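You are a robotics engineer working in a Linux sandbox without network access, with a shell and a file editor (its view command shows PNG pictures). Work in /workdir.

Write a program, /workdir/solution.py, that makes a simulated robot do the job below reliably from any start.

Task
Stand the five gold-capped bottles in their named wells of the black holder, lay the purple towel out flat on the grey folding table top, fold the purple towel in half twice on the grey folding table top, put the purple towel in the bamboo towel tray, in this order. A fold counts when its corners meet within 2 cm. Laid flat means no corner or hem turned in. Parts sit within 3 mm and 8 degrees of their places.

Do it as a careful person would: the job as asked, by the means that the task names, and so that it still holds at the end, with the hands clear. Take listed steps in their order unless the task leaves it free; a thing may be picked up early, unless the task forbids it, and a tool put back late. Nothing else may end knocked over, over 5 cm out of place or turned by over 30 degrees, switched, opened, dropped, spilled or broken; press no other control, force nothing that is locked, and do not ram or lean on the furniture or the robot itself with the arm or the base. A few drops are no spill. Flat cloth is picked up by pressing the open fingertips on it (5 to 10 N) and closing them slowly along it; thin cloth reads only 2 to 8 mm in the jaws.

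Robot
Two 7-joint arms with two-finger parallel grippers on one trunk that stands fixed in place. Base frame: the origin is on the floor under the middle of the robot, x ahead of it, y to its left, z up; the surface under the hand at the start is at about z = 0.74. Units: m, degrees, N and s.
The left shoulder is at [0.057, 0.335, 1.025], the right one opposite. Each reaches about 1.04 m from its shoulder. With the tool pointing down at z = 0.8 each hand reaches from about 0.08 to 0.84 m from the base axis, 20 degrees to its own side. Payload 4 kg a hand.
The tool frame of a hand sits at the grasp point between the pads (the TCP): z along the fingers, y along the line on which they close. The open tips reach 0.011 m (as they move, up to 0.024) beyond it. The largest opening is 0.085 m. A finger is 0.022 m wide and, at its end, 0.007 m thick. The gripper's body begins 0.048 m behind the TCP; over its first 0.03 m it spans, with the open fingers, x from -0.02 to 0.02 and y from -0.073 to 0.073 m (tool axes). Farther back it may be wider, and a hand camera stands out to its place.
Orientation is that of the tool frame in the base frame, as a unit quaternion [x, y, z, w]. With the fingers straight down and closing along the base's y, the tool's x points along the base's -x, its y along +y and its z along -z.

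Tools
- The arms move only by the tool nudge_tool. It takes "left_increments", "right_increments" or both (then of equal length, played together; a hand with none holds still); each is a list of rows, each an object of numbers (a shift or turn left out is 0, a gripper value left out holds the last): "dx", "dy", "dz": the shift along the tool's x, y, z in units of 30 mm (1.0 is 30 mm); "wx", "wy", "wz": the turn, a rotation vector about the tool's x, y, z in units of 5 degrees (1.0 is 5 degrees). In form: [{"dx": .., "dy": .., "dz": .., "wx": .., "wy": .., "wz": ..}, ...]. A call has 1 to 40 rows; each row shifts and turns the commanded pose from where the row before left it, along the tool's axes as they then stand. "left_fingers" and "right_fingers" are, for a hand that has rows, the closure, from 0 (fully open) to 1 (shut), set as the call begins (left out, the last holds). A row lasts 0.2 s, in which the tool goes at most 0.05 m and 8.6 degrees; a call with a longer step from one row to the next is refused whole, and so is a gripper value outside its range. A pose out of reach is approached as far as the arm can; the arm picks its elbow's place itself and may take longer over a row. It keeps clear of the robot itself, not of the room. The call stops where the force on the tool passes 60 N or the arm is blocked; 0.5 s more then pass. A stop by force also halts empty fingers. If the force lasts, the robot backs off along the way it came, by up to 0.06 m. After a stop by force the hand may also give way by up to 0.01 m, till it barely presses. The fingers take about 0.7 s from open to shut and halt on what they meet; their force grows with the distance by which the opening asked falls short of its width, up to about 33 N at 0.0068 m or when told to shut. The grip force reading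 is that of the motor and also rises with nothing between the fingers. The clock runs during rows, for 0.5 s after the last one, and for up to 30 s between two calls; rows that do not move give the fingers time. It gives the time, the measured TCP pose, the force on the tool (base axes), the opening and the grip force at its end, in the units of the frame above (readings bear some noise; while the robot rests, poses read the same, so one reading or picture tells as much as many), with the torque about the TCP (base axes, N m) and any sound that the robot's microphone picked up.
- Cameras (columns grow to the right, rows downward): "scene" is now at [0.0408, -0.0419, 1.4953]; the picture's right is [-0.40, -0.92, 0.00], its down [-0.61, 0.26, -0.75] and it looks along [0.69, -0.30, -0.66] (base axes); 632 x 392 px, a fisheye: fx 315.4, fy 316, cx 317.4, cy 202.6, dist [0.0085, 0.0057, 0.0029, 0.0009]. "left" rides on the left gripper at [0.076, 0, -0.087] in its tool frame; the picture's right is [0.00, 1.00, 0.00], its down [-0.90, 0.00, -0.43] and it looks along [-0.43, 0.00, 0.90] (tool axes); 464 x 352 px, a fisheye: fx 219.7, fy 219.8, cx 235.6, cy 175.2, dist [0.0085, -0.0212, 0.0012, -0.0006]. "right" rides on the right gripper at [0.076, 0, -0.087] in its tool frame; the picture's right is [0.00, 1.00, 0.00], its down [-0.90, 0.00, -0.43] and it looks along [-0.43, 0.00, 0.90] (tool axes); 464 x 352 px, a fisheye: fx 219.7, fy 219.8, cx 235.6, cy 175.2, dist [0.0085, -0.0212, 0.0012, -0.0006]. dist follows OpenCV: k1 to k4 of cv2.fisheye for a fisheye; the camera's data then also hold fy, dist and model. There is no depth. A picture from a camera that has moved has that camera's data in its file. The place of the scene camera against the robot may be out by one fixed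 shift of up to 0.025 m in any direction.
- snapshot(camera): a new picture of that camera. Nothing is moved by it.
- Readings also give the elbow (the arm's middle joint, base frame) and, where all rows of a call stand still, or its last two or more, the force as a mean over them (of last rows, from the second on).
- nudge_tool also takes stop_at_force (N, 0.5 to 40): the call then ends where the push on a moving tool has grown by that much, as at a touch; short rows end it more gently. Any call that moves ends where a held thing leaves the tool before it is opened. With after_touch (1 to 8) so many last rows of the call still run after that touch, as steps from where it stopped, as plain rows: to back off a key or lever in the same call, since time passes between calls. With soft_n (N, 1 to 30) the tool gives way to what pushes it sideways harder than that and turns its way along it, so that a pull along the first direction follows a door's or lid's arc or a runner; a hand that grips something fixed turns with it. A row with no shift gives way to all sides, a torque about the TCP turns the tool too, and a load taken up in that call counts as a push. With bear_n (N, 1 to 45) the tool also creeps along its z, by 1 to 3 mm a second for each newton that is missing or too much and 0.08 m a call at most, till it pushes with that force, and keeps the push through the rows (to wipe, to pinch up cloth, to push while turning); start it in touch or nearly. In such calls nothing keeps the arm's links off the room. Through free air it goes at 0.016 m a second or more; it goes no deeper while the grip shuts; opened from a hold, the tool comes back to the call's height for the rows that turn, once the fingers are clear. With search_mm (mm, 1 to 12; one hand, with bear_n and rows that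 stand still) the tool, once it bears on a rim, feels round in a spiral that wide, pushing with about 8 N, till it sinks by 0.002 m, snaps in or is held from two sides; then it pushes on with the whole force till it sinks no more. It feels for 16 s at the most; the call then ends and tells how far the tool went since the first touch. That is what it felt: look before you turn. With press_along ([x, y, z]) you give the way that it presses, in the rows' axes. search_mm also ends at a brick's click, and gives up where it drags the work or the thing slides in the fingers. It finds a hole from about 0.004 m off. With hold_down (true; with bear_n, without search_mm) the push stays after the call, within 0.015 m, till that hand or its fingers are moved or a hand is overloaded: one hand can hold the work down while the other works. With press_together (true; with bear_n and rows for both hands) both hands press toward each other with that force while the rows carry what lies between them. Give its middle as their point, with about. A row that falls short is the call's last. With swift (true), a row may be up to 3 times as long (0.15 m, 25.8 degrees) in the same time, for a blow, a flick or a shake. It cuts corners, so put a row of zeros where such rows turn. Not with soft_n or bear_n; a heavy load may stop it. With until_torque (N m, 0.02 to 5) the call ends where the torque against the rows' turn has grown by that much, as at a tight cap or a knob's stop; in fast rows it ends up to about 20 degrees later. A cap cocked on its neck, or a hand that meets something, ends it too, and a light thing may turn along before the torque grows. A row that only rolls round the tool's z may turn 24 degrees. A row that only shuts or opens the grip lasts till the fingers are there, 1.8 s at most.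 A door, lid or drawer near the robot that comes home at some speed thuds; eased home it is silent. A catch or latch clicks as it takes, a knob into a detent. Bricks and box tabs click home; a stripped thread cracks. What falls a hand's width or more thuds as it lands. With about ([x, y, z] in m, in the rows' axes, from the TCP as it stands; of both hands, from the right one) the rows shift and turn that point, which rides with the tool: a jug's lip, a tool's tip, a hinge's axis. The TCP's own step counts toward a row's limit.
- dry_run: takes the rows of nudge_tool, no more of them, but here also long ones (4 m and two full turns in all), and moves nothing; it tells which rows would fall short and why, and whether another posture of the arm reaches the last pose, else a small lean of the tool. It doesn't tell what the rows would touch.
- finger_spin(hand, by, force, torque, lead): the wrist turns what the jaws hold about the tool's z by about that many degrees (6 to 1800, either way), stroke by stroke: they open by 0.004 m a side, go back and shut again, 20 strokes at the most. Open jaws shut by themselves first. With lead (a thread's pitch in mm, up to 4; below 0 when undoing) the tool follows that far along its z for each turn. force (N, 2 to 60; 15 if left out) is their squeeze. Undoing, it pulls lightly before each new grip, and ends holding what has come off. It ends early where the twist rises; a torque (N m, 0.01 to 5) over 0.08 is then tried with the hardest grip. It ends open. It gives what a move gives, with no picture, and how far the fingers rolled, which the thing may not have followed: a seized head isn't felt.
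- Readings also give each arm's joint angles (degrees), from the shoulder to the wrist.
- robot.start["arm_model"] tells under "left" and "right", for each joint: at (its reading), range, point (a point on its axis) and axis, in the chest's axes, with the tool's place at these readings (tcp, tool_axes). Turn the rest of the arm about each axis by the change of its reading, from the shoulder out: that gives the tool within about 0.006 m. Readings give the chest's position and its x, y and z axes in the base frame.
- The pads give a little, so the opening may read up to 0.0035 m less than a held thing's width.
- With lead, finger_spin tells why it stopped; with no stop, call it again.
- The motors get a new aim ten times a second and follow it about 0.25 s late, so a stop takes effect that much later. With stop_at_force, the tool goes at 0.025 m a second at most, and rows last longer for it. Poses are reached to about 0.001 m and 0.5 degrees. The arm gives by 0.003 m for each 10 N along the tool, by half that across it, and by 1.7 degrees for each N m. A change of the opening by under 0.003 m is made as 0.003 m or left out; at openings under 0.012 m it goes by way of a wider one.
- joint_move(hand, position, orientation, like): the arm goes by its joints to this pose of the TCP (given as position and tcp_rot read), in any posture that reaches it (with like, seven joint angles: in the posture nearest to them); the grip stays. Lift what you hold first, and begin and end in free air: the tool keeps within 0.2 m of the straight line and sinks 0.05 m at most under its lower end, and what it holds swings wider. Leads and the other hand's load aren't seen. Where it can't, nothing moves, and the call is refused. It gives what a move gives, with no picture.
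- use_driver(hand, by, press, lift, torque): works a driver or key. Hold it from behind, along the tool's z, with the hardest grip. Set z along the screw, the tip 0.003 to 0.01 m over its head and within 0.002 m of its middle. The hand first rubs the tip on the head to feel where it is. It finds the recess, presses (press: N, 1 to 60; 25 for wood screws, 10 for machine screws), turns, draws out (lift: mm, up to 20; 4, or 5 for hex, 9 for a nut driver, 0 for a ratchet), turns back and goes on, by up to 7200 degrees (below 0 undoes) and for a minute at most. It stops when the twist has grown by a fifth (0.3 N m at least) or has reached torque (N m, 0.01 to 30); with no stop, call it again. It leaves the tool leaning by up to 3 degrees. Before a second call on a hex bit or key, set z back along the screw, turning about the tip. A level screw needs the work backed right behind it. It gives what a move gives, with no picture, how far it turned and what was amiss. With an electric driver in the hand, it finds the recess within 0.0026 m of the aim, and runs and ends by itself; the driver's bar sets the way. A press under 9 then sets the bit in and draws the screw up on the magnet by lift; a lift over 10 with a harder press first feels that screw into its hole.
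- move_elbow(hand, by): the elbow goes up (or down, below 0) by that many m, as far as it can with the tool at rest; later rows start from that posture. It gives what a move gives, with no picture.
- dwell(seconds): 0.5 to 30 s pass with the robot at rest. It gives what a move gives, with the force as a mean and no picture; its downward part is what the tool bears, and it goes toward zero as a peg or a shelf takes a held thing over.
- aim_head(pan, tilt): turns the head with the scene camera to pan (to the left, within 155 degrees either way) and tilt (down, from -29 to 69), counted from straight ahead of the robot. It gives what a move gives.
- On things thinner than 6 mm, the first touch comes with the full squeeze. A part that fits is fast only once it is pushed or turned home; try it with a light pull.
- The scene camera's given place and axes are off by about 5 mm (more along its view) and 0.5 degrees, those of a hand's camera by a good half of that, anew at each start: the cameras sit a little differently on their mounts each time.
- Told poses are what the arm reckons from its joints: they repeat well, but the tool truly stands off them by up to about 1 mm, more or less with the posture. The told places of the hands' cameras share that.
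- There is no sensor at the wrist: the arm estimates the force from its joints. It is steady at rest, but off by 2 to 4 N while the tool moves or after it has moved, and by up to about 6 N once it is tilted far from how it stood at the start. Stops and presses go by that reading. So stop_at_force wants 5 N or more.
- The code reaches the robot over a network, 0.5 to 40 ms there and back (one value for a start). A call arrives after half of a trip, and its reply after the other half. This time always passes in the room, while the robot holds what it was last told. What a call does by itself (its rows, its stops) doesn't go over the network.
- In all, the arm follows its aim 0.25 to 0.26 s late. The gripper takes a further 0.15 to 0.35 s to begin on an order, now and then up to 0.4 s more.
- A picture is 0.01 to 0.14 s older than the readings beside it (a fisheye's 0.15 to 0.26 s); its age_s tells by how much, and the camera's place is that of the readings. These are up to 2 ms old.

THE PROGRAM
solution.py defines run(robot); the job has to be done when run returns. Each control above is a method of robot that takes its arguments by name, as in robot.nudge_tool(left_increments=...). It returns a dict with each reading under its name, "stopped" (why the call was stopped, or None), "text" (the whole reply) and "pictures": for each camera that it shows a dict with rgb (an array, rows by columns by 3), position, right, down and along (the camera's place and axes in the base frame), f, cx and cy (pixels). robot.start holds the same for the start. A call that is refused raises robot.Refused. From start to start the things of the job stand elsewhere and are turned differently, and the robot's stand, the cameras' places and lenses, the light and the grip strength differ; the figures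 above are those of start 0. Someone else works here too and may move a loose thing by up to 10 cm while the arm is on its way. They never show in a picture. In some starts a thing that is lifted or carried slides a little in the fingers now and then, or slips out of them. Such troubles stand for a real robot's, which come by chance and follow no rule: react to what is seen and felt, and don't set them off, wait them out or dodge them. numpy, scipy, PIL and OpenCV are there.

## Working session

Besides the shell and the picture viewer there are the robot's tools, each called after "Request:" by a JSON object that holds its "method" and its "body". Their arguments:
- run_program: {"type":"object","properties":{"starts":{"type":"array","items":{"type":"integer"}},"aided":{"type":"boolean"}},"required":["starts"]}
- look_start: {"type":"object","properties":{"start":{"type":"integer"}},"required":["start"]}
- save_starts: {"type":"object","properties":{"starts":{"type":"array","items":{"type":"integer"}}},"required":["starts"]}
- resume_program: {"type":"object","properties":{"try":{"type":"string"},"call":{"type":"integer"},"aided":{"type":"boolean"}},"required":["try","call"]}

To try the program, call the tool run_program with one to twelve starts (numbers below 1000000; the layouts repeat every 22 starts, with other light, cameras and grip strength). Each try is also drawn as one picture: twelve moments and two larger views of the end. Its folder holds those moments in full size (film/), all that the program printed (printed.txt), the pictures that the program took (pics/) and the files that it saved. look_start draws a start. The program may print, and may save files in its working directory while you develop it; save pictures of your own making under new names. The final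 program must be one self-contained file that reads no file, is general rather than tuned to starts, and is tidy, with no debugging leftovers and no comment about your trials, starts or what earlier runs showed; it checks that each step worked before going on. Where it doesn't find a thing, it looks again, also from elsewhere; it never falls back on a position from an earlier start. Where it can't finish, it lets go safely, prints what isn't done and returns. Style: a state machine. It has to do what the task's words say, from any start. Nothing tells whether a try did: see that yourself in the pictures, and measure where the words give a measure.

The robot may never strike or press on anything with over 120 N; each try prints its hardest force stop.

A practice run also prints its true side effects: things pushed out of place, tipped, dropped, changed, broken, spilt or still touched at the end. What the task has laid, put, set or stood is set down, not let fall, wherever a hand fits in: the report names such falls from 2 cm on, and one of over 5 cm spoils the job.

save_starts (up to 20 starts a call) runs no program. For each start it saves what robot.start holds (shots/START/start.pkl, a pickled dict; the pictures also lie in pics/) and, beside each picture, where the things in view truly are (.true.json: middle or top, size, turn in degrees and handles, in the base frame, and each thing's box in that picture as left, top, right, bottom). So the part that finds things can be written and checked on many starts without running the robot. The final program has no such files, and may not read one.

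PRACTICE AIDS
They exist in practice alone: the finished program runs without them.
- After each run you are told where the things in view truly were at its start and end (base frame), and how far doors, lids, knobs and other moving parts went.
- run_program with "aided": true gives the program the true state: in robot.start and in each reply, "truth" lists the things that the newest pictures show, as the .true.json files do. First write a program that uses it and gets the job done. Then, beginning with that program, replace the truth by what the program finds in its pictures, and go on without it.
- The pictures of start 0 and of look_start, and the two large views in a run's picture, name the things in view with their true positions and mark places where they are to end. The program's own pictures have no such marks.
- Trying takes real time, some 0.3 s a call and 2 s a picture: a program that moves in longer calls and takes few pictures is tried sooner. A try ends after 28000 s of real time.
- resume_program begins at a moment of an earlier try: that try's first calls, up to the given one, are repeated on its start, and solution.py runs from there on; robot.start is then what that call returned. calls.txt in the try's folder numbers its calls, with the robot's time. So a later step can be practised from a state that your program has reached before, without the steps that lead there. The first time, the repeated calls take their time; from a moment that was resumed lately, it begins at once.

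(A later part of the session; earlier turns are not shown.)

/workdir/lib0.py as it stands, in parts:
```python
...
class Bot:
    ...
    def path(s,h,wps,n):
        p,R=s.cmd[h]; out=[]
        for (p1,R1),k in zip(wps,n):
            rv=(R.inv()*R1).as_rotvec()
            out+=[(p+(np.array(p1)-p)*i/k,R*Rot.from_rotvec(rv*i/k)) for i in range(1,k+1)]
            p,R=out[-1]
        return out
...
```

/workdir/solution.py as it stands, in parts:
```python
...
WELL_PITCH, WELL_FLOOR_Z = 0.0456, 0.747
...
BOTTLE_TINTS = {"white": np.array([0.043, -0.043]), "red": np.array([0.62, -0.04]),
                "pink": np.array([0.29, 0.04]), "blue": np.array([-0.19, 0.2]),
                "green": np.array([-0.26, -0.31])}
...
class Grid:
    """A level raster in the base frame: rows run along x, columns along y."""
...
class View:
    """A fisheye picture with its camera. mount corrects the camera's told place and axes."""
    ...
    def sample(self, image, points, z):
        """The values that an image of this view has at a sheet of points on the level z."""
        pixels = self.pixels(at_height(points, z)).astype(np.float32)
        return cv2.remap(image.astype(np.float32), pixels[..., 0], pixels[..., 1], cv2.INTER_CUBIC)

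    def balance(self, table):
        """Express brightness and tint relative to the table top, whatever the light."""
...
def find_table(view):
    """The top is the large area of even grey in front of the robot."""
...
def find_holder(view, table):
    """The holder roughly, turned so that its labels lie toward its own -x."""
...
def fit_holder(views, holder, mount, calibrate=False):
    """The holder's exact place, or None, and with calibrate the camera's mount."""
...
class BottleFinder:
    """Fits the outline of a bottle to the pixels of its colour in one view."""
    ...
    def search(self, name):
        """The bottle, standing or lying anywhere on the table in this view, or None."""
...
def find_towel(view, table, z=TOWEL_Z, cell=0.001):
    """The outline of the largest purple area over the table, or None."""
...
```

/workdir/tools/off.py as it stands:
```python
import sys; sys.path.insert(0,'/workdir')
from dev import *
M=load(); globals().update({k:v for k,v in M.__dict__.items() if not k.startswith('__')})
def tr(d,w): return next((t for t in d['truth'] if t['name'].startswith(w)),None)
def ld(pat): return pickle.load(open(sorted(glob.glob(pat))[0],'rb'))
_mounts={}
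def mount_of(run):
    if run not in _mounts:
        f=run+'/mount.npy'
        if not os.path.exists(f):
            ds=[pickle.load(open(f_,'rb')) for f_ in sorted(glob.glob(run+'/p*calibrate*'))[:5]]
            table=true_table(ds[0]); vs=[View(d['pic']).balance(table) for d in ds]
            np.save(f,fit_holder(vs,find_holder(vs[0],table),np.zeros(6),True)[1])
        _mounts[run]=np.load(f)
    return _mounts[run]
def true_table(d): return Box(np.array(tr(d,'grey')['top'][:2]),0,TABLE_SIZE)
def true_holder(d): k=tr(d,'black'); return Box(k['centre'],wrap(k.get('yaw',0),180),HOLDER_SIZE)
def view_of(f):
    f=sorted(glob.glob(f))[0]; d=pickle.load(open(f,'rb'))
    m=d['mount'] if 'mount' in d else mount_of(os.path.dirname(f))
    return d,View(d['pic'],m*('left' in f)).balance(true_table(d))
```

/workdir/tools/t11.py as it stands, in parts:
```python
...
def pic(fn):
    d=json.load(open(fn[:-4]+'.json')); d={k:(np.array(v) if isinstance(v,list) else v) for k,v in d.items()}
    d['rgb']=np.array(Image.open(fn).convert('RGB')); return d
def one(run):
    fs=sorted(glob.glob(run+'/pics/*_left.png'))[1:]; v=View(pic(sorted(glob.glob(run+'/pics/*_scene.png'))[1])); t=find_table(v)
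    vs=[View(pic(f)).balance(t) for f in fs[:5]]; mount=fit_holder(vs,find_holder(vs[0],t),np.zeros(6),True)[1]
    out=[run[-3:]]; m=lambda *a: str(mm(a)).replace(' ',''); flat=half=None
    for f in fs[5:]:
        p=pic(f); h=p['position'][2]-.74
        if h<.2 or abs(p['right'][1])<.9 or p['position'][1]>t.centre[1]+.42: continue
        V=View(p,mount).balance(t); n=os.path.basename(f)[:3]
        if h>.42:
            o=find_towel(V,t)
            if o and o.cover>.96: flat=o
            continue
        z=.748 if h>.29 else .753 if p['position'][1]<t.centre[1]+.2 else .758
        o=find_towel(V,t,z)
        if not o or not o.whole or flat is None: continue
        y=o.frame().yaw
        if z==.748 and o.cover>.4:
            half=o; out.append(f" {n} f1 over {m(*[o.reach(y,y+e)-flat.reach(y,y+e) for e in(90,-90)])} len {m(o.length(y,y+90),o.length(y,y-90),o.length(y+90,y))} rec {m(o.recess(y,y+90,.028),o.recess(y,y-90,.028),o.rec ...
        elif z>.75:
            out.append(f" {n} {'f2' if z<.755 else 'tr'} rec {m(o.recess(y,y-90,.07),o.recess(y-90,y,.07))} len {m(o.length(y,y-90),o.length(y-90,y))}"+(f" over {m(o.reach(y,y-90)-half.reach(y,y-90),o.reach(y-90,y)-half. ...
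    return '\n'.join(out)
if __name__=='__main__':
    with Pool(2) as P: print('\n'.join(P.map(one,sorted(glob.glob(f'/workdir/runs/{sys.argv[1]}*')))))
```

Request:
{"method": "run_program", "body": {"starts": [331,333,335,337,339,344,345,347,348,350,351,352]}}

```text
start 331: the program ran to its end; ended at 603 s after 273 calls; force stops 0; side effects: none; picture: runs/031_start331/film.png
truly, at the start (base frame, m): green cuticle gel bottle middle [0.287, 0.285, 0.777], turned -86.0 degrees; blue primer bottle middle [0.49, 0.338, 0.777], turned -85.0 degrees; pink base coat bottle middle [0.445, 0.285, 0.777], turned -168.0 degrees; red color coat bottle middle [0.286, 0.363, 0.777], turned -22.0 degrees; white top coat bottle middle [0.358, 0.314, 0.777], turned -100.0 degrees; purple towel middle [0.679, -0.047, 0.761], its own corners [[0.786, 0.02, 0.748], [0.692, -0.059, 0.742], [0.728, -0.168, 0.748], [0.552, -0.027, 0.743]], 28% lying open; grey folding table top top [0.52, -0.22, 0.74], turned -90.0 degrees; towel tray top [0.38, 0.12, 0.745], turned -90.0 degrees; black bottle holder middle [0.57, 0.252, 0.751], turned -90.0 degrees; bamboo towel tray middle [0.38, 0.12, 0.751], turned -90.0 degrees
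truly, at the end (base frame, m): green cuticle gel bottle middle [0.571, 0.345, 0.784], turned 0.0 degrees; blue primer bottle middle [0.57, 0.297, 0.784], turned 0.0 degrees; pink base coat bottle middle [0.569, 0.252, 0.784], turned -179.0 degrees; red color coat bottle middle [0.571, 0.206, 0.784], turned -90.0 degrees; white top coat bottle middle [0.571, 0.16, 0.784], turned 180.0 degrees; purple towel middle [0.383, 0.123, 0.758], its own corners [[0.463, 0.062, 0.768], [0.467, 0.067, 0.75], [0.468, 0.062, 0.756], [0.469, 0.059, 0.763]], 25% lying open; grey folding table top top [0.52, -0.22, 0.74], turned -90.0 degrees; towel tray top [0.38, 0.12, 0.745], turned -90.0 degrees; folded yellow t-shirt middle [0.38, -0.695, 0.771], turned -89.0 degrees; folded yellow t-shirt middle [0.39, -0.691, 0.75], turned -91.0 degrees; black bottle holder middle [0.57, 0.252, 0.751], turned -90.0 degrees; small yellow t-shirt middle [0.642, -0.662, 0.77], its own corners (two of the hem, then the upper outer ends) [[0.607, -0.678, 0.748], [0.634, -0.68, 0.741], [0.699, -0.748, 0.741], [0.613, -0.562, 0.741]], the middle of its top edge [0.684, -0.637, 0.741], 21% lying open; bamboo towel tray middle [0.38, 0.12, 0.751], turned -90.0 degrees
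second fold: off by 8.8 mm more than allowed, starting over
The job is done.

start 333: the program ran to its end; ended at 778 s after 346 calls; force stops 0; side effects: none; picture: runs/031_start333/film.png
truly, at the start (base frame, m): green cuticle gel bottle middle [0.373, 0.314, 0.777], turned 148.0 degrees; blue primer bottle middle [0.365, 0.381, 0.777], turned 65.0 degrees; pink base coat bottle middle [0.278, 0.293, 0.777], turned 41.0 degrees; red color coat bottle middle [0.449, 0.365, 0.777], turned -127.0 degrees; white top coat bottle middle [0.44, 0.301, 0.777], turned 90.0 degrees; purple towel middle [0.679, -0.016, 0.759], its own corners [[0.794, 0.041, 0.746], [0.696, -0.035, 0.742], [0.686, -0.174, 0.743], [0.546, -0.016, 0.743]], 34% lying open; grey folding table top top [0.52, -0.22, 0.74], turned -90.0 degrees; towel tray top [0.38, 0.12, 0.745], turned -90.0 degrees; black bottle holder middle [0.57, 0.252, 0.751], turned -90.0 degrees; bamboo towel tray middle [0.38, 0.12, 0.751], turned -90.0 degrees
truly, at the end (base frame, m): green cuticle gel bottle middle [0.57, 0.343, 0.784], turned 180.0 degrees; blue primer bottle middle [0.57, 0.298, 0.784], turned 0.0 degrees; pink base coat bottle middle [0.571, 0.253, 0.784], turned 0.0 degrees; red color coat bottle middle [0.571, 0.206, 0.784], turned -90.0 degrees; white top coat bottle middle [0.571, 0.159, 0.784], turned 90.0 degrees; purple towel middle [0.382, 0.123, 0.757], its own corners [[0.456, 0.051, 0.753], [0.456, 0.05, 0.748], [0.453, 0.054, 0.769], [0.457, 0.041, 0.756]], 26% lying open; grey folding table top top [0.52, -0.22, 0.74], turned -90.0 degrees; towel tray top [0.38, 0.12, 0.745], turned -90.0 degrees; folded yellow t-shirt middle [0.38, -0.695,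 0.771], turned -89.0 degrees; folded yellow t-shirt middle [0.39, -0.691, 0.75], turned -91.0 degrees; black bottle holder middle [0.57, 0.252, 0.751], turned -90.0 degrees; small yellow t-shirt middle [0.642, -0.662, 0.77], its own corners (two of the hem, then the upper outer ends) [[0.607, -0.678, 0.748], [0.634, -0.68, 0.741], [0.699, -0.748, 0.741], [0.613, -0.562, 0.741]], the middle of its top edge [0.684, -0.637, 0.741], 21% lying open; bamboo towel tray middle [0.38, 0.12, 0.751], turned -90.0 degrees
pick_bottle: the red bottle is not where it was seen
pick_bottle: the green bottle is not where it was seen
first fold: off by 18.3 mm more than allowed, starting over
second fold: off by 3.3 mm more than allowed, starting over
The job is done.

start 335: the program ran to its end; ended at 746 s after 331 calls; force stops 0; side effects: none; picture: runs/031_start335/film.png
truly, at the start (base frame, m): green cuticle gel bottle middle [0.568, 0.241, 0.777], turned -3.0 degrees; blue primer bottle middle [0.368, 0.312, 0.777], turned 101.0 degrees; pink base coat bottle middle [0.429, 0.233, 0.777], turned 152.0 degrees; red color coat bottle middle [0.593, 0.313, 0.777], turned 19.0 degrees; white top coat bottle middle [0.522, 0.295, 0.777], turned 119.0 degrees; purple towel middle [0.787, -0.025, 0.76], its own corners [[0.904, 0.036, 0.746], [0.803, -0.031, 0.743], [0.774, -0.187, 0.743], [0.662, -0.024, 0.743]], 34% lying open; grey folding table top top [0.62, -0.27, 0.74], turned -90.0 degrees; towel tray top [0.48, 0.07, 0.745], turned -90.0 degrees; black bottle holder middle [0.67, 0.202, 0.751], turned -90.0 degrees; bamboo towel tray middle [0.48, 0.07, 0.751], turned -90.0 degrees
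truly, at the end (base frame, m): green cuticle gel bottle middle [0.67, 0.294, 0.784], turned -2.0 degrees; blue primer bottle middle [0.671, 0.247, 0.784], turned 90.0 degrees; pink base coat bottle middle [0.67, 0.202, 0.784], turned 90.0 degrees; red color coat bottle middle [0.671, 0.157, 0.784], turned 90.0 degrees; white top coat bottle middle [0.67, 0.111, 0.784], turned 90.0 degrees; purple towel middle [0.478, 0.074, 0.758], its own corners [[0.552, -0.01, 0.758], [0.55, 0.003, 0.753], [0.552, 0.005, 0.748], [0.549, 0.004, 0.774]], 26% lying open; grey folding table top top [0.62, -0.27, 0.74], turned -90.0 degrees; towel tray top [0.48, 0.07, 0.745], turned -90.0 degrees; folded yellow t-shirt middle [0.48, -0.744, 0.771], turned -89.0 degrees; folded yellow t-shirt middle [0.49, -0.74, 0.75], turned -91.0 degrees; bamboo towel tray middle [0.48, 0.07, 0.751], turned -90.0 degrees; black bottle holder middle [0.67, 0.202, 0.751], turned -90.0 degrees
first fold: off by 13.1 mm more than allowed, starting over
spread: a pose was out of reach
spread: a pose was out of reach
The job is done.

start 337: the program ran to its end; ended at 1281 s after 531 calls; force stops 0; side effects: none; picture: runs/031_start337/film.png
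truly, at the start (base frame, m): green cuticle gel bottle middle [0.34, 0.438, 0.777], turned -8.0 degrees; blue primer bottle middle [0.495, 0.424, 0.777], turned -120.0 degrees; pink base coat bottle middle [0.31, 0.361, 0.777], turned -166.0 degrees; red color coat bottle middle [0.526, 0.337, 0.777], turned -158.0 degrees; white top coat bottle middle [0.471, 0.328, 0.777], turned -67.0 degrees; purple towel middle [0.719, 0.051, 0.759], its own corners [[0.846, 0.089, 0.745], [0.731, 0.037, 0.743], [0.691, -0.108, 0.743], [0.583, 0.096, 0.743]], 36% lying open; grey folding table top top [0.57, -0.17, 0.74], turned -90.0 degrees; towel tray top [0.43, 0.17, 0.745], turned -90.0 degrees; black bottle holder middle [0.62, 0.302, 0.751], turned -90.0 degrees; bamboo towel tray middle [0.43, 0.17, 0.751], turned -90.0 degrees
truly, at the end (base frame, m): green cuticle gel bottle middle [0.62, 0.394, 0.784], turned -90.0 degrees; blue primer bottle middle [0.62, 0.348, 0.784], turned -180.0 degrees; pink base coat bottle middle [0.62, 0.302, 0.784], turned -90.0 degrees; red color coat bottle middle [0.621, 0.257, 0.784], turned -90.0 degrees; white top coat bottle middle [0.62, 0.211, 0.784], turned -90.0 degrees; purple towel middle [0.429, 0.173, 0.757], its own corners [[0.496, 0.087, 0.757], [0.494, 0.097, 0.77], [0.505, 0.098, 0.748], [0.501, 0.095, 0.755]], 26% lying open; grey folding table top top [0.57, -0.17, 0.74], turned -90.0 degrees; towel tray top [0.43, 0.17, 0.745], turned -90.0 degrees; folded yellow t-shirt middle [0.43, -0.645, 0.771], turned -89.0 degrees; folded yellow t-shirt middle [0.44, -0.64, 0.75], turned -91.0 degrees; bamboo towel tray middle [0.43, 0.17, 0.751], turned -90.0 degrees; black bottle holder middle [0.62, 0.302, 0.751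], turned -90.0 degrees; small yellow t-shirt middle [0.692, -0.612, 0.77], its own corners (two of the hem, then the upper outer ends) [[0.657, -0.628, 0.748], [0.685, -0.63, 0.741], [0.749, -0.697, 0.741], [0.664, -0.512, 0.741]], the middle of its top edge [0.734, -0.586, 0.741], 21% lying open
first fold: off by 14.3 mm more than allowed, starting over
towel in the tray: off by 1.8 mm more than allowed, starting over
spread: a pose was out of reach
towel in the tray: off by 1.4 mm more than allowed, starting over
The job is done.

start 339: the program ran to its end; ended at 582 s after 265 calls; force stops 0; side effects: none; picture: runs/031_start339/film.png
truly, at the start (base frame, m): green cuticle gel bottle middle [0.487, 0.239, 0.777], turned 66.0 degrees; blue primer bottle middle [0.479, 0.302, 0.777], turned 85.0 degrees; pink base coat bottle middle [0.386, 0.297, 0.777], turned -47.0 degrees; red color coat bottle middle [0.541, 0.289, 0.777], turned -133.0 degrees; white top coat bottle middle [0.358, 0.225, 0.777], turned -99.0 degrees; purple towel middle [0.731, -0.122, 0.76], its own corners [[0.845, -0.049, 0.748], [0.745, -0.13, 0.743], [0.764, -0.271, 0.743], [0.598, -0.126, 0.743]], 33% lying open; grey folding table top top [0.57, -0.27, 0.74], turned -90.0 degrees; towel tray top [0.43, 0.07, 0.745], turned -90.0 degrees; black bottle holder middle [0.62, 0.202, 0.751], turned -90.0 degrees; bamboo towel tray middle [0.43, 0.07, 0.751], turned -90.0 degrees
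truly, at the end (base frame, m): green cuticle gel bottle middle [0.619, 0.294, 0.784], turned 90.0 degrees; blue primer bottle middle [0.619, 0.247, 0.784], turned 0.0 degrees; pink base coat bottle middle [0.619, 0.201, 0.784], turned -90.0 degrees; red color coat bottle middle [0.619, 0.155, 0.784], turned -180.0 degrees; white top coat bottle middle [0.619, 0.11, 0.784], turned 180.0 degrees; purple towel middle [0.432, 0.07, 0.757], its own corners [[0.51, 0.005, 0.767], [0.509, -0.007, 0.759], [0.509, -0.003, 0.754], [0.511, -0.001, 0.749]], 26% lying open; grey folding table top top [0.57, -0.27, 0.74], turned -90.0 degrees; towel tray top [0.43, 0.07, 0.745], turned -90.0 degrees; folded yellow t-shirt middle [0.43, -0.745, 0.771], turned -89.0 degrees; folded yellow t-shirt middle [0.44, -0.74, 0.75], turned -91.0 degrees; bamboo towel tray middle [0.43, 0.07, 0.751], turned -90.0 degrees; black bottle holder middle [0.619, 0.202, 0.751], turned -90.0 degrees; small yellow t-shirt middle [0.692, -0.712, 0.77], its own corners (two of the hem, then the upper outer ends) [[0.657, -0.728, 0.748], [0.685, -0.73, 0.741], [0.749, -0.797, 0.741], [0.664, -0.612, 0.741]], the middle of its top edge [0.734, -0.686, 0.741], 21% lying open
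second fold: off by 4.5 mm more than allowed, starting over
The job is done.

start 344: the program ran to its end; ended at 731 s after 321 calls; force stops 0; side effects: none; picture: runs/031_start344/film.png
truly, at the start (base frame, m): green cuticle gel bottle middle [0.401, 0.339, 0.777], turned -21.0 degrees; blue primer bottle middle [0.651, 0.414, 0.777], turned -172.0 degrees; pink base coat bottle middle [0.471, 0.376, 0.777], turned -119.0 degrees; red color coat bottle middle [0.41, 0.399, 0.777], turned -81.0 degrees; white top coat bottle middle [0.563, 0.362, 0.777], turned -33.0 degrees; purple towel middle [0.832, 0.025, 0.76], its own corners [[0.956, 0.057, 0.747], [0.836, 0.012, 0.743], [0.799, -0.124, 0.769], [0.715, 0.099, 0.743]], 34% lying open; grey folding table top top [0.67, -0.17, 0.74], turned -90.0 degrees; towel tray top [0.53, 0.17, 0.745], turned -90.0 degrees; bamboo towel tray middle [0.53, 0.17, 0.751], turned -90.0 degrees; black bottle holder middle [0.72, 0.302, 0.751], turned -90.0 degrees
truly, at the end (base frame, m): green cuticle gel bottle middle [0.721, 0.394, 0.784], turned -90.0 degrees; blue primer bottle middle [0.721, 0.348, 0.784], turned -89.0 degrees; pink base coat bottle middle [0.721, 0.302, 0.784], turned -180.0 degrees; red color coat bottle middle [0.721, 0.256, 0.784], turned -89.0 degrees; white top coat bottle middle [0.722, 0.21, 0.784], turned -90.0 degrees; purple towel middle [0.531, 0.171, 0.758], its own corners [[0.607, 0.107, 0.769], [0.611, 0.093, 0.755], [0.606, 0.098, 0.752], [0.599, 0.095, 0.748]], 27% lying open; grey folding table top top [0.67, -0.17, 0.74], turned -90.0 degrees; towel tray top [0.53, 0.17, 0.745], turned -90.0 degrees; folded yellow t-shirt middle [0.53,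 -0.644, 0.771], turned -89.0 degrees; folded yellow t-shirt middle [0.54, -0.64, 0.75], turned -91.0 degrees; bamboo towel tray middle [0.53, 0.17, 0.751], turned -90.0 degrees
towel in the tray: off by 0.0 mm more than allowed, starting over
The job is done.

start 345: the program ran to its end; ended at 356 s after 182 calls; force stops 0; side effects: none; picture: runs/031_start345/film.png
truly, at the start (base frame, m): green cuticle gel bottle middle [0.324, 0.246, 0.777], turned 163.0 degrees; blue primer bottle middle [0.554, 0.249, 0.777], turned -87.0 degrees; pink base coat bottle middle [0.504, 0.23, 0.777], turned -137.0 degrees; red color coat bottle middle [0.395, 0.252, 0.777], turned 176.0 degrees; white top coat bottle middle [0.388, 0.303, 0.777], turned 166.0 degrees; purple towel middle [0.716, -0.095, 0.76], its own corners [[0.818, -0.011, 0.745], [0.739, -0.106, 0.743], [0.739, -0.257, 0.743], [0.575, -0.088, 0.743]], 35% lying open; grey folding table top top [0.57, -0.27, 0.74], turned -90.0 degrees; towel tray top [0.43, 0.07, 0.745], turned -90.0 degrees; bamboo towel tray middle [0.43, 0.07, 0.751], turned -90.0 degrees; black bottle holder middle [0.62, 0.202, 0.751], turned -90.0 degrees
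truly, at the end (base frame, m): green cuticle gel bottle middle [0.62, 0.294, 0.784], turned 90.0 degrees; blue primer bottle middle [0.619, 0.249, 0.784], turned 0.0 degrees; pink base coat bottle middle [0.619, 0.202, 0.784], turned -180.0 degrees; red color coat bottle middle [0.619, 0.156, 0.784], turned -180.0 degrees; white top coat bottle middle [0.619, 0.111, 0.784], turned 90.0 degrees; purple towel middle [0.432, 0.075, 0.758], its own corners [[0.513, 0.012, 0.769], [0.512, 0.011, 0.748], [0.515, 0.011, 0.754], [0.512, -0.001, 0.753]], 25% lying open; grey folding table top top [0.57, -0.27, 0.74], turned -90.0 degrees; towel tray top [0.43, 0.07, 0.745], turned -90.0 degrees; folded yellow t-shirt middle [0.43, -0.745, 0.771], turned -89.0 degrees; folded yellow t-shirt middle [0.44, -0.74, 0.75], turned -91.0 degrees; bamboo towel tray middle [0.43, 0.07, 0.751], turned -90.0 degrees; black bottle holder middle [0.62, 0.202, 0.751], turned -90.0 degrees; small yellow t-shirt middle [0.692, -0.712, 0.77], its own corners (two of the hem, then the upper outer ends) [[0.657, -0.728, 0.748], [0.685, -0.73, 0.741], [0.749, -0.797, 0.741], [0.664, -0.612, 0.741]], the middle of its top edge [0.734, -0.686, 0.741], 21% lying open
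The job is done.

start 347: the program ran to its end; ended at 727 s after 338 calls; force stops 0; side effects: none; picture: runs/031_start347/film.png
truly, at the start (base frame, m): green cuticle gel bottle middle [0.431, 0.361, 0.777], turned 134.0 degrees; blue primer bottle middle [0.375, 0.353, 0.777], turned -178.0 degrees; pink base coat bottle middle [0.475, 0.284, 0.777], turned -101.0 degrees; red color coat bottle middle [0.336, 0.294, 0.777], turned -91.0 degrees; white top coat bottle middle [0.486, 0.366, 0.777], turned 88.0 degrees; purple towel middle [0.627, -0.094, 0.76], its own corners [[0.729, -0.015, 0.745], [0.642, -0.101, 0.742], [0.669, -0.231, 0.745], [0.488, -0.08, 0.743]], 32% lying open; grey folding table top top [0.52, -0.22, 0.74], turned -90.0 degrees; towel tray top [0.38, 0.12, 0.745], turned -90.0 degrees; black bottle holder middle [0.57, 0.252, 0.751], turned -90.0 degrees; bamboo towel tray middle [0.38, 0.12, 0.751], turned -90.0 degrees
truly, at the end (base frame, m): green cuticle gel bottle middle [0.56, 0.344, 0.784], turned -177.0 degrees; blue primer bottle middle [0.562, 0.299, 0.784], turned -87.0 degrees; pink base coat bottle middle [0.564, 0.253, 0.784], turned -87.0 degrees; red color coat bottle middle [0.566, 0.207, 0.784], turned -87.0 degrees; white top coat bottle middle [0.569, 0.162, 0.784], turned -177.0 degrees; purple towel middle [0.381, 0.124, 0.757], its own corners [[0.455, 0.049, 0.753], [0.455, 0.053, 0.748], [0.457, 0.056, 0.768], [0.459, 0.045, 0.757]], 26% lying open; grey folding table top top [0.52, -0.22, 0.74], turned -90.0 degrees; towel tray top [0.38, 0.12, 0.745], turned -90.0 degrees; folded yellow t-shirt middle [0.38, -0.695, 0.771], turned -89.0 degrees; folded yellow t-shirt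 middle [0.39, -0.691, 0.75], turned -91.0 degrees; black bottle holder middle [0.564, 0.253, 0.751], turned -87.0 degrees; small yellow t-shirt middle [0.642, -0.662, 0.77], its own corners (two of the hem, then the upper outer ends) [[0.607, -0.678, 0.748], [0.634, -0.68, 0.741], [0.699, -0.748, 0.741], [0.613, -0.562, 0.741]], the middle of its top edge [0.684, -0.637, 0.741], 21% lying open; bamboo towel tray middle [0.38, 0.12, 0.751], turned -90.0 degrees
insert_bottle: stopped in row 4 (left hand): the held thing left the tool; the commanded pose is now the measured one
towel in the tray: off by 0.5 mm more than allowed, starting over
The job is done.

start 348: the program ran to its end; ended at 471 s after 227 calls; force stops 0; side effects: none; picture: runs/031_start348/film.png
truly, at the start (base frame, m): green cuticle gel bottle middle [0.527, 0.458, 0.777], turned 40.0 degrees; blue primer bottle middle [0.355, 0.393, 0.777], turned -34.0 degrees; pink base coat bottle middle [0.471, 0.402, 0.777], turned 97.0 degrees; red color coat bottle middle [0.417, 0.46, 0.777], turned -29.0 degrees; white top coat bottle middle [0.588, 0.431, 0.777], turned -90.0 degrees; purple towel middle [0.767, 0.067, 0.76], its own corners [[0.84, 0.175, 0.745], [0.784, 0.064, 0.742], [0.869, -0.003, 0.748], [0.609, 0.037, 0.743]], 34% lying open; grey folding table top top [0.62, -0.12, 0.74], turned -90.0 degrees; towel tray top [0.48, 0.22, 0.745], turned -90.0 degrees; bamboo towel tray middle [0.48, 0.22, 0.751], turned -90.0 degrees; black bottle holder middle [0.67, 0.352, 0.751], turned -90.0 degrees
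truly, at the end (base frame, m): green cuticle gel bottle middle [0.669, 0.443, 0.784], turned 0.0 degrees; blue primer bottle middle [0.669, 0.397, 0.784], turned -90.0 degrees; pink base coat bottle middle [0.669, 0.351, 0.784], turned 90.0 degrees; red color coat bottle middle [0.67, 0.305, 0.784], turned -90.0 degrees; white top coat bottle middle [0.669, 0.26, 0.784], turned 180.0 degrees; purple towel middle [0.481, 0.22, 0.758], its own corners [[0.559, 0.146, 0.76], [0.552, 0.154, 0.766], [0.556, 0.144, 0.748], [0.551, 0.143, 0.755]], 26% lying open; grey folding table top top [0.62, -0.12, 0.74], turned -90.0 degrees; towel tray top [0.48, 0.22, 0.745], turned -90.0 degrees; folded yellow t-shirt middle [0.48, -0.595, 0.771], turned -89.0 degrees; folded yellow t-shirt middle [0.49, -0.591, 0.75], turned -91.0 degrees; bamboo towel tray middle [0.48, 0.22, 0.751], turned -90.0 degrees; black bottle holder middle [0.67, 0.352, 0.751], turned -90.0 degrees
The job is done.

start 350: the program ran to its end; ended at 1445 s after 598 calls; force stops 0; side effects: none; picture: runs/031_start350/film.png
truly, at the start (base frame, m): green cuticle gel bottle middle [0.496, 0.299, 0.777], turned 102.0 degrees; blue primer bottle middle [0.33, 0.348, 0.777], turned 109.0 degrees; pink base coat bottle middle [0.432, 0.353, 0.777], turned 177.0 degrees; red color coat bottle middle [0.292, 0.286, 0.777], turned 22.0 degrees; white top coat bottle middle [0.416, 0.303, 0.777], turned -98.0 degrees; purple towel middle [0.682, 0.0, 0.76], its own corners [[0.791, 0.067, 0.745], [0.698, -0.011, 0.743], [0.688, -0.15, 0.743], [0.541, 0.022, 0.743]], 33% lying open; grey folding table top top [0.52, -0.22, 0.74], turned -90.0 degrees; towel tray top [0.38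, 0.12, 0.745], turned -90.0 degrees; black bottle holder middle [0.57, 0.252, 0.751], turned -90.0 degrees; bamboo towel tray middle [0.38, 0.12, 0.751], turned -90.0 degrees
truly, at the end (base frame, m): green cuticle gel bottle middle [0.569, 0.342, 0.784], turned 90.0 degrees; blue primer bottle middle [0.57, 0.296, 0.784], turned 90.0 degrees; pink base coat bottle middle [0.569, 0.251, 0.784], turned -180.0 degrees; red color coat bottle middle [0.569, 0.206, 0.784], turned 90.0 degrees; white top coat bottle middle [0.569, 0.159, 0.784], turned 180.0 degrees; purple towel middle [0.375, 0.128, 0.758], its own corners [[0.452, 0.054, 0.749], [0.444, 0.054, 0.754], [0.438, 0.044, 0.76], [0.452, 0.058, 0.765]], 27% lying open; grey folding table top top [0.52, -0.22, 0.74], turned -90.0 degrees; towel tray top [0.38, 0.12, 0.745], turned -90.0 degrees; folded yellow t-shirt middle [0.38, -0.695, 0.771], turned -89.0 degrees; folded yellow t-shirt middle [0.39, -0.691, 0.75], turned -91.0 degrees; black bottle holder middle [0.57, 0.251, 0.751], turned -90.0 degrees; small yellow t-shirt middle [0.642, -0.662, 0.77], its own corners (two of the hem, then the upper outer ends) [[0.607, -0.678, 0.748], [0.634, -0.68, 0.741], [0.699, -0.748, 0.741], [0.613, -0.562, 0.741]], the middle of its top edge [0.684, -0.637, 0.741], 21% lying open; bamboo towel tray middle [0.38, 0.12, 0.751], turned -90.0 degrees
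first fold: off by 17.0 mm more than allowed, starting over
spread: a pose was out of reach
first fold: off by 13.0 mm more than allowed, starting over
first fold: off by 13.0 mm more than allowed, starting over
towel in the tray: off by 2.2 mm more than allowed, starting over
The job is done.

start 351: the program ran to its end; ended at 796 s after 350 calls; force stops 0; side effects: none; picture: runs/031_start351/film.png
truly, at the start (base frame, m): green cuticle gel bottle middle [0.364, 0.113, 0.777], turned 176.0 degrees; blue primer bottle middle [0.269, 0.123, 0.777], turned 159.0 degrees; pink base coat bottle middle [0.475, 0.141, 0.777], turned 0.0 degrees; red color coat bottle middle [0.438, 0.08, 0.777], turned 81.0 degrees; white top coat bottle middle [0.31, 0.18, 0.777], turned 18.0 degrees; purple towel middle [0.669, -0.219, 0.762], its own corners [[0.775, -0.146, 0.748], [0.682, -0.232, 0.743], [0.718, -0.319, 0.743], [0.538, -0.184, 0.743]], 29% lying open; grey folding table top top [0.52, -0.42, 0.74], turned -90.0 degrees; towel tray top [0.38, -0.08, 0.745], turned -90.0 degrees; black bottle holder middle [0.57, 0.052, 0.751], turned -90.0 degrees; bamboo towel tray middle [0.38, -0.08, 0.751], turned -90.0 degrees
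truly, at the end (base frame, m): green cuticle gel bottle middle [0.571, 0.144, 0.784], turned 90.0 degrees; blue primer bottle middle [0.571, 0.099, 0.784], turned 89.0 degrees; pink base coat bottle middle [0.571, 0.052, 0.784], turned 0.0 degrees; red color coat bottle middle [0.57, 0.006, 0.784], turned 0.0 degrees; white top coat bottle middle [0.57, -0.04, 0.784], turned -1.0 degrees; purple towel middle [0.381, -0.076, 0.758], its own corners [[0.459, -0.152, 0.748], [0.456, -0.151, 0.758], [0.453, -0.154, 0.762], [0.445, -0.149, 0.767]], 26% lying open; grey folding table top top [0.52, -0.42, 0.74], turned -90.0 degrees; towel tray top [0.38, -0.08, 0.745], turned -90.0 degrees; folded yellow t-shirt middle [0.38, -0.895, 0.771], turned -89.0 degrees; folded yellow t-shirt middle [0.39, -0.89, 0.75], turned -91.0 degrees; black bottle holder middle [0.57, 0.052, 0.751], turned -90.0 degrees; bamboo towel tray middle [0.38, -0.08, 0.751], turned -90.0 degrees; small yellow t-shirt middle [0.642, -0.862, 0.77], its own corners (two of the hem, then the upper outer ends) [[0.607, -0.878, 0.748], [0.635, -0.88, 0.741], [0.699, -0.947, 0.741], [0.614, -0.762, 0.741]], the middle of its top edge [0.684, -0.836, 0.741], 21% lying open
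towel in the tray: off by 1.4 mm more than allowed, starting over
The job is done.

start 352: the program ran to its end; ended at 859 s after 389 calls; force stops 0; side effects: none; picture: runs/031_start352/film.png
truly, at the start (base frame, m): green cuticle gel bottle middle [0.389, 0.255, 0.777], turned 135.0 degrees; blue primer bottle middle [0.462, 0.245, 0.777], turned -123.0 degrees; pink base coat bottle middle [0.586, 0.257, 0.777], turned -14.0 degrees; red color coat bottle middle [0.543, 0.318, 0.777], turned -161.0 degrees; white top coat bottle middle [0.536, 0.249, 0.777], turned 65.0 degrees; purple towel middle [0.775, -0.05, 0.759], its own corners [[0.893, 0.004, 0.744], [0.793, -0.062, 0.743], [0.802, -0.173, 0.743], [0.641, -0.014, 0.743]], 31% lying open; grey folding table top top [0.62, -0.27, 0.74], turned -90.0 degrees; towel tray top [0.48, 0.07, 0.745], turned -90.0 degrees; black bottle holder middle [0.67, 0.202, 0.751], turned -90.0 degrees; bamboo towel tray middle [0.48, 0.07, 0.751], turned -90.0 degrees
truly, at the end (base frame, m): green cuticle gel bottle middle [0.67, 0.294, 0.784], turned 0.0 degrees; blue primer bottle middle [0.671, 0.249, 0.784], turned 180.0 degrees; pink base coat bottle middle [0.671, 0.202, 0.784], turned -90.0 degrees; red color coat bottle middle [0.671, 0.156, 0.784], turned 180.0 degrees; white top coat bottle middle [0.67, 0.111, 0.784], turned 90.0 degrees; purple towel middle [0.48, 0.068, 0.757], its own corners [[0.551, 0.008, 0.768], [0.557, -0.007, 0.748], [0.556, -0.006, 0.754], [0.558, -0.008, 0.759]], 25% lying open; grey folding table top top [0.62, -0.27, 0.74], turned -90.0 degrees; towel tray top [0.48, 0.07, 0.745], turned -90.0 degrees; folded yellow t-shirt middle [0.48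, -0.744, 0.771], turned -89.0 degrees; folded yellow t-shirt middle [0.49, -0.74, 0.75], turned -91.0 degrees; bamboo towel tray middle [0.48, 0.07, 0.751], turned -90.0 degrees; black bottle holder middle [0.67, 0.202, 0.751], turned -90.0 degrees
insert_bottle: stopped in row 6 (left hand): the held thing left the tool; the commanded pose is now the measured one
first fold: off by 1.0 mm more than allowed, starting over
first fold: off by 0.8 mm more than allowed, starting over
The job is done.
```

```bash
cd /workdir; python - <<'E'
import numpy as np, itertools
C={331:[[463,62,768],[467,67,750],[468,62,756],[469,59,763]],333:[[456,51,753],[456,50,748],[453,54,769],[457,41,756]],335:[[552,-10,758],[550,3,753],[552,5,748],[549,4,774]],337:[[496,87,757],[494,97,770],[505,98,748],[501,95,755]],339:[[510,5,767],[509,-7,759],[509,-3,754],[511,-1,749]],344:[[607,107,769],[611,93,755],[606,98,752],[599,95,748]],345:[[513,12,769],[512,11,748],[515,11,754],[512,-1,753]],347:[[455,49,753],[455,53,748],[457,56,768],[459,45,757]],348:[[559,146,760],[552,154,766],[556,144,748],[551,143,755]],350:[[452,54,749],[444,54,754],[438,44,760],[452,58,765]],351:[[459,-152,748],[456,-151,758],[453,-154,762],[445,-149,767]],352:[[551,8,768],[557,-7,748],[556,-6,754],[558,-8,759]]}
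H={331:(570,252,0),333:(570,252,0),335:(670,202,0),337:(620,302,0),339:(619,202,0),344:(720,302,0),345:(620,202,0),347:(564,253,3),348:(670,352,0),350:(570,251,0),351:(570,52,0),352:(670,202,0)}
B={331:[(571,345),(570,297),(569,252),(571,206),(571,160)],333:[(570,343),(570,298),(571,253),(571,206),(571,159)],335:[(670,294),(671,247),(670,202),(671,157),(670,111)],337:[(620,394),(620,348),(620,302),(621,257),(620,211)],339:[(619,294),(619,247),(619,201),(619,155),(619,110)],344:[(721,394),(721,348),(721,302),(721,256),(722,210)],345:[(620,294),(619,249),(619,202),(619,156),(619,111)],347:[(560,344),(562,299),(564,253),(566,207),(569,162)],348:[(669,443),(669,397),(669,351),(670,305),(669,260)],350:[(569,342),(570,296),(569,251),(569,206),(569,159)],351:[(571,144),(571,99),(571,52),(570,6),(570,-40)],352:[(670,294),(671,249),(671,202),(671,156),(670,111)]}
for k,c in C.items():
    c=np.array(c,float); x,y,a=H[k]; d=np.array([-np.sin(np.radians(a)),np.cos(np.radians(a))])
    print(k,'corner gap xy %.1f'%max(np.hypot(*(p-q)[:2]) for p,q in itertools.combinations(c,2)),'bottle off %.1f'%max(np.hypot(*(np.array(b)-(x,y)-d*45.6*(2-i))) for i,b in enumerate(B[k])))
E
cd tools; timeout 400 python t11.py 031 | grep -v " tr \| f2 rec \[[0-9],"
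```

```text
331 corner gap xy 8.2 bottle off 2.1
333 corner gap xy 13.6 bottle off 2.1
335 corner gap xy 15.0 bottle off 1.2
337 corner gap xy 14.2 bottle off 1.2
339 corner gap xy 12.0 bottle off 1.4
344 corner gap xy 14.6 bottle off 2.2
345 corner gap xy 13.0 bottle off 1.7
347 corner gap xy 11.2 bottle off 0.8
348 corner gap xy 11.0 bottle off 1.4
350 corner gap xy 19.8 bottle off 1.3
351 corner gap xy 14.3 bottle off 1.7
352 corner gap xy 17.5 bottle off 1.7
331
 177 f1 over [4,0] len [157,160,323] rec [5,0,5,0] Rover [2]
 272 f1 over [7,-1] len [157,156,328] rec [0,0,0,13] Rover [12]
333
 199 f1 over [17,30] len [148,167,335] rec [0,0,18,0] Rover [32]
 255 f1 over [3,2] len [157,157,317] rec [0,7,0,0] Rover [2]
 350 f1 over [-2,-1] len [149,156,323] rec [4,0,0,0] Rover [8]
335
 171 f1 over [25,17] len [171,160,334] rec [0,0,0,9] Rover [20]
 336 f1 over [8,0] len [157,156,325] rec [0,0,0,13] Rover [8]
337
 171 f1 over [26,15] len [170,153,319] rec [0,15,31,0] Rover [12]
 271 f1 over [2,4] len [158,157,326] rec [0,4,0,10] Rover [10]
 440 f1 over [-4,0] len [149,157,333] rec [0,7,5,15] Rover [17]
 547 f1 over [4,4] len [158,156,327] rec [0,5,0,5] Rover [13]
339
 172 f1 over [-3,-2] len [158,155,321] rec [5,0,7,6] Rover [7]
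 265 f1 over [1,-3] len [151,155,325] rec [0,4,4,8] Rover [8]
344
 213 f1 over [-2,-1] len [158,158,325] rec [6,0,5,7] Rover [8]
 326 f1 over [-3,3] len [149,159,325] rec [8,0,5,0] Rover [7]
345
 171 f1 over [-4,-1] len [160,156,333] rec [0,0,0,11] Rover [18]
347
 248 f1 over [4,4] len [157,158,324] rec [0,0,0,9] Rover [10]
 340 f1 over [-2,-1] len [150,156,328] rec [4,0,0,6] Rover [12]
348
 221 f1 over [9,5] len [159,155,326] rec [0,7,0,11] Rover [10]
350
 173 f1 over [8,19] len [151,159,325] rec [0,22,35,10] Rover [12]
 366 f1 over [-4,1] len [152,157,327] rec [27,5,6,6] Rover [13]
 438 f1 over [-1,3] len [149,156,327] rec [27,4,4,4] Rover [12]
 509 f1 over [-5,-1] len [155,158,323] rec [0,0,4,6] Rover [7]
 616 f1 over [-2,-1] len [158,155,324] rec [8,8,12,6] Rover [12]
351
 227 f1 over [-7,-3] len [160,155,329] rec [0,0,4,10] Rover [11]
 356 f1 over [1,4] len [158,156,328] rec [0,0,0,11] Rover [11]
352
 248 f1 over [2,0] len [156,156,329] rec [15,6,7,6] Rover [14]
 324 f1 over [13,5] len [161,159,330] rec [0,0,0,9] Rover [15]
 397 f1 over [9,0] len [156,156,326] rec [0,0,0,6] Rover [11]
```

View /workdir/runs/031_start347/film.png

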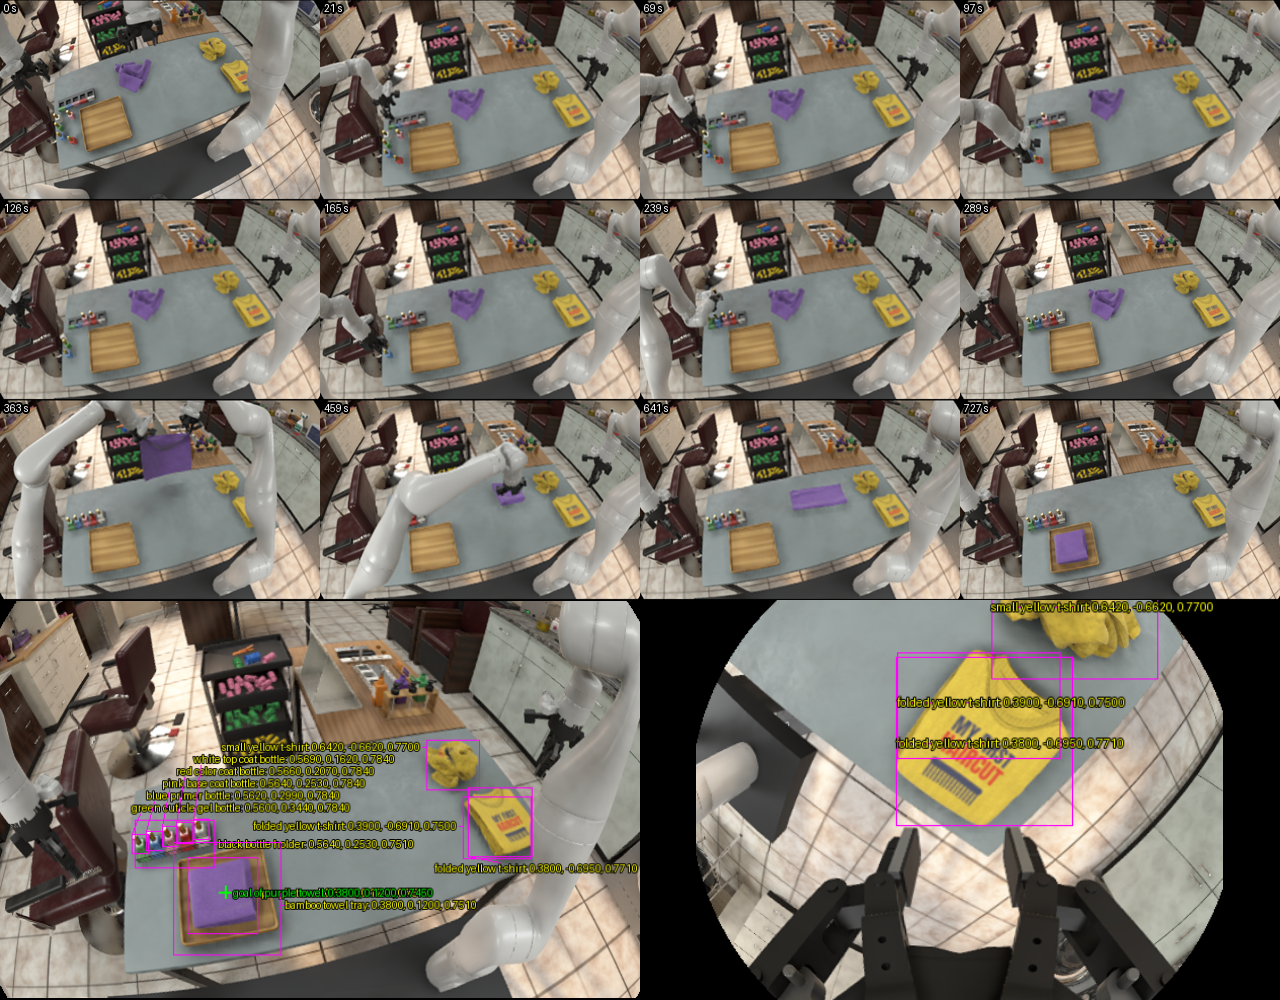

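```bash
cd /workdir/tools; cat > t12.py <<'E'
"""last flat / fold 1 / fold 2 / tray views of each start, seen from straight above"""
from t11 import *
def strip(run):
    fs=sorted(glob.glob(run+'/pics/*_left.png'))[1:]; t=find_table(View(pic(sorted(glob.glob(run+'/pics/*_scene.png'))[1]))); got={}
    for f in fs[::-1]:
        p=pic(f); h=p['position'][2]-.74
        if h<.2 or abs(p['right'][1])<.9 or p['position'][1]>t.centre[1]+.42: continue
        V=View(p).balance(t); o=find_towel(V,t,.75,.002)
        if not o or not o.whole: continue
        k='flat' if o.cover>.9 else 'f1' if o.cover>.4 else 'tr' if o.box.centre[1]>t.centre[1]+.2 else 'f2'
        if k not in got and (k!='f2' or h<.29):
            s=.37 if k in('flat','f1') else .25; g=Grid(o.box.centre,s,s/210)
            im=np.uint8(V.sample(V.image,g.points,.75).clip(0,255))[::-1,::-1].copy(); cv2.putText(im,run[-3:]+' '+k,(2,11),0,.4,(0,0,0)); got[k]=im
        if len(got)==4: break
    return np.hstack([got[k] for k in('flat','f1','f2','tr')])
if __name__=='__main__':
    with Pool(2) as P: S=P.map(strip,sorted(glob.glob('/workdir/runs/031*')))
    Image.fromarray(np.hstack([np.vstack(S[:6]),np.vstack(S[6:])])).save('/workdir/v/steps031.png')
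E
timeout 300 python t12.py; cat > t13.py <<'E'
from t11 import *
rows=[]
for k,lo,hi in((347,0,215),(352,0,200),(333,0,130)):
    run=f'/workdir/runs/031_start{k}'; fs=sorted(glob.glob(run+'/pics/*_left.png'))[1:]; t=find_table(View(pic(sorted(glob.glob(run+'/pics/*_scene.png'))[1])))
    vs=[View(pic(f)).balance(t) for f in fs[:5]]; H,mount=fit_holder(vs,find_holder(vs[0],t),np.zeros(6),True); out=[]
    for f in fs[5:]:
        n=int(os.path.basename(f)[:3]); p=pic(f); h=p['position'][2]-.74
        if n>hi: break
        V=View(p,mount).balance(t)
        if abs(h-.22)<.012 and abs(p['right'][1])>.97:
            b=fit_holder([V],H,mount)[0]
            if b: H=b; out.append(f'{n}:holder{mm(b.centre)},{b.yaw:.0f}')
        elif abs(h-.33)<.02:
            F=BottleFinder(V,t,H); r={c:F.search(c) for c in BOTTLE_TINTS}
            out.append(f'{n}:'+' '.join(f"{c[0]}{mm(b.centre)}{'LYING' if b.lying else ''}" for c,b in r.items() if b and b.foot_z!=WELL_FLOOR_Z))
    print(k,' | '.join(out).replace(', ',','))
E
timeout 250 python t13.py; cd ..; cmp solution.py runs/031_start347/solution.py && echo same file; grep -n "#" solution.py | grep -v -- "-----" | cut -c1-130
```

```text
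347 19:holder[569,252],0 | 21:w[485,366] r[334,293] p[475,284] b[373,354] g[432,363] | 41:holder[569,252],-0 | 43:w[485,366] r[334,293] b[373,355] g[432,363] | 58:holder[569,252],0 | 61:w[491,401]LYING r[334,293] b[374,354] g[432,363] | 63:w[486,397]LYING r[335,293] b[373,353] g[428,360] | 83:holder[569,252],-0 | 85:w[492,401]LYING b[374,355] g[432,363] | 88:w[486,397]LYING b[374,353] g[429,360] | 107:holder[569,252],0 | 109:w[476,392]LYING b[374,355] | 111:w[476,392]LYING b[373,353] | 130:holder[569,252],0 | 132:w[476,392]LYING b[554,300]LYING | 134: | 149:w[720,306]LYING | 152:w[720,305]LYING | 165:w[742,305]LYING | 168:w[735,305] b[556,298] g[554,346] | 188:holder[564,253],3
352 19:holder[671,201],0 | 21:w[537,247] r[545,318] p[588,255] b[461,243] g[387,254] | 41:holder[671,201],0 | 44:w[537,247] r[545,318] b[460,243] g[387,255] | 66:holder[670,201],-0 | 69:r[545,318] b[461,243] g[387,254] | 88:holder[671,201],-0 | 91:w[711,95]LYING b[461,243] g[387,254] | 113:holder[671,202],-0 | 116:b[658,249]LYING g[387,254] | 131:holder[670,202],-0 | 133:w[713,94]LYING b[658,250]LYING g[492,283]LYING | 148:w[717,98]LYING b[658,249]LYING | 151:g[484,-144]LYING | 164:w[716,98]LYING b[658,250]LYING | 167:g[495,-156] | 187:holder[670,202],0
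333 19:holder[571,252],-0 | 21:w[441,301] r[451,367] p[279,293] b[365,383] g[373,314] | 41:holder[570,252],0 | 44:r[451,367] p[278,293] g[373,314] | 46:r[449,365] p[279,293] b[364,382] g[372,314] | 56:holder[570,252],0 | 59:r[451,367] p[279,293] g[373,314] | 61:r[449,365] p[278,293] b[364,382] g[372,314] | 81:holder[571,252],-0 | 83:p[279,293] b[365,383] g[373,314] | 93:holder[570,252],-0 | 95:w[612,149]LYING p[278,293] b[365,383] g[373,314] | 114:holder[570,252],0 | 116:w[606,151]LYING p[278,293] | 118:p[278,293] b[365,382] g[554,340]LYING
same file
25:# The robot
29:ELBOW_NEAREST = 0.07    # ahead of the shoulder; straight above it the first joint spins
36:# The things
46:# Tints, as the logarithms of red and of blue over green, relative to the table top
60:# Geometry
193:# Motion
294:# Pictures
413:# Finding the table, the tray and the holder
557:# Finding the bottles
699:# Measuring the towel
870:# Planning the pinches
878:TOP_PINCH = Pinch(0.04, 0.042, 0.0, 0.004)      # both fingers on the cloth: takes one layer
988:# The job
991:CLEAR_Z = 0.88          # a TCP this high passes over everything on the table
992:GRASP_HEIGHT = 0.049    # of the TCP over the foot of a standing bottle
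994:HEM_SPAN = 0.276        # between the fingertips, with a hem held taut
995:MAX_VISITS = 40         # of any one state
996:STRICT_RESTARTS = 3     # of the towel, before the limits begin to widen
998:# Where the carried rim is aimed, ahead and to the left of the rim that it is to meet. The inner
999:# layer gains on the outer one in the second fold, so the first fold leaves it a little short.
multiprocessing.pool.RemoteTraceback: 
"""
Traceback (most recent call last):
  File "/workdir/tools/t12.py", line 15, in strip
    return np.hstack([got[k] for k in('flat','f1','f2','tr')])
                      ~~~^^^
KeyError: 'f2'
"""

The above exception was the direct cause of the following exception:

Traceback (most recent call last):
  File "/workdir/tools/t12.py", line 17, in <module>
    with Pool(2) as P: S=P.map(strip,sorted(glob.glob('/workdir/runs/031*')))
                         ~~~~~^^^^^^^^^^^^^^^^^^^^^^^^^^^^^^^^^^^^^^^^^^^^^^^
KeyError: 'f2'
```

View /workdir/v/steps031.png

```text
The path /workdir/v/steps031.png does not exist. Please provide a valid path.
```

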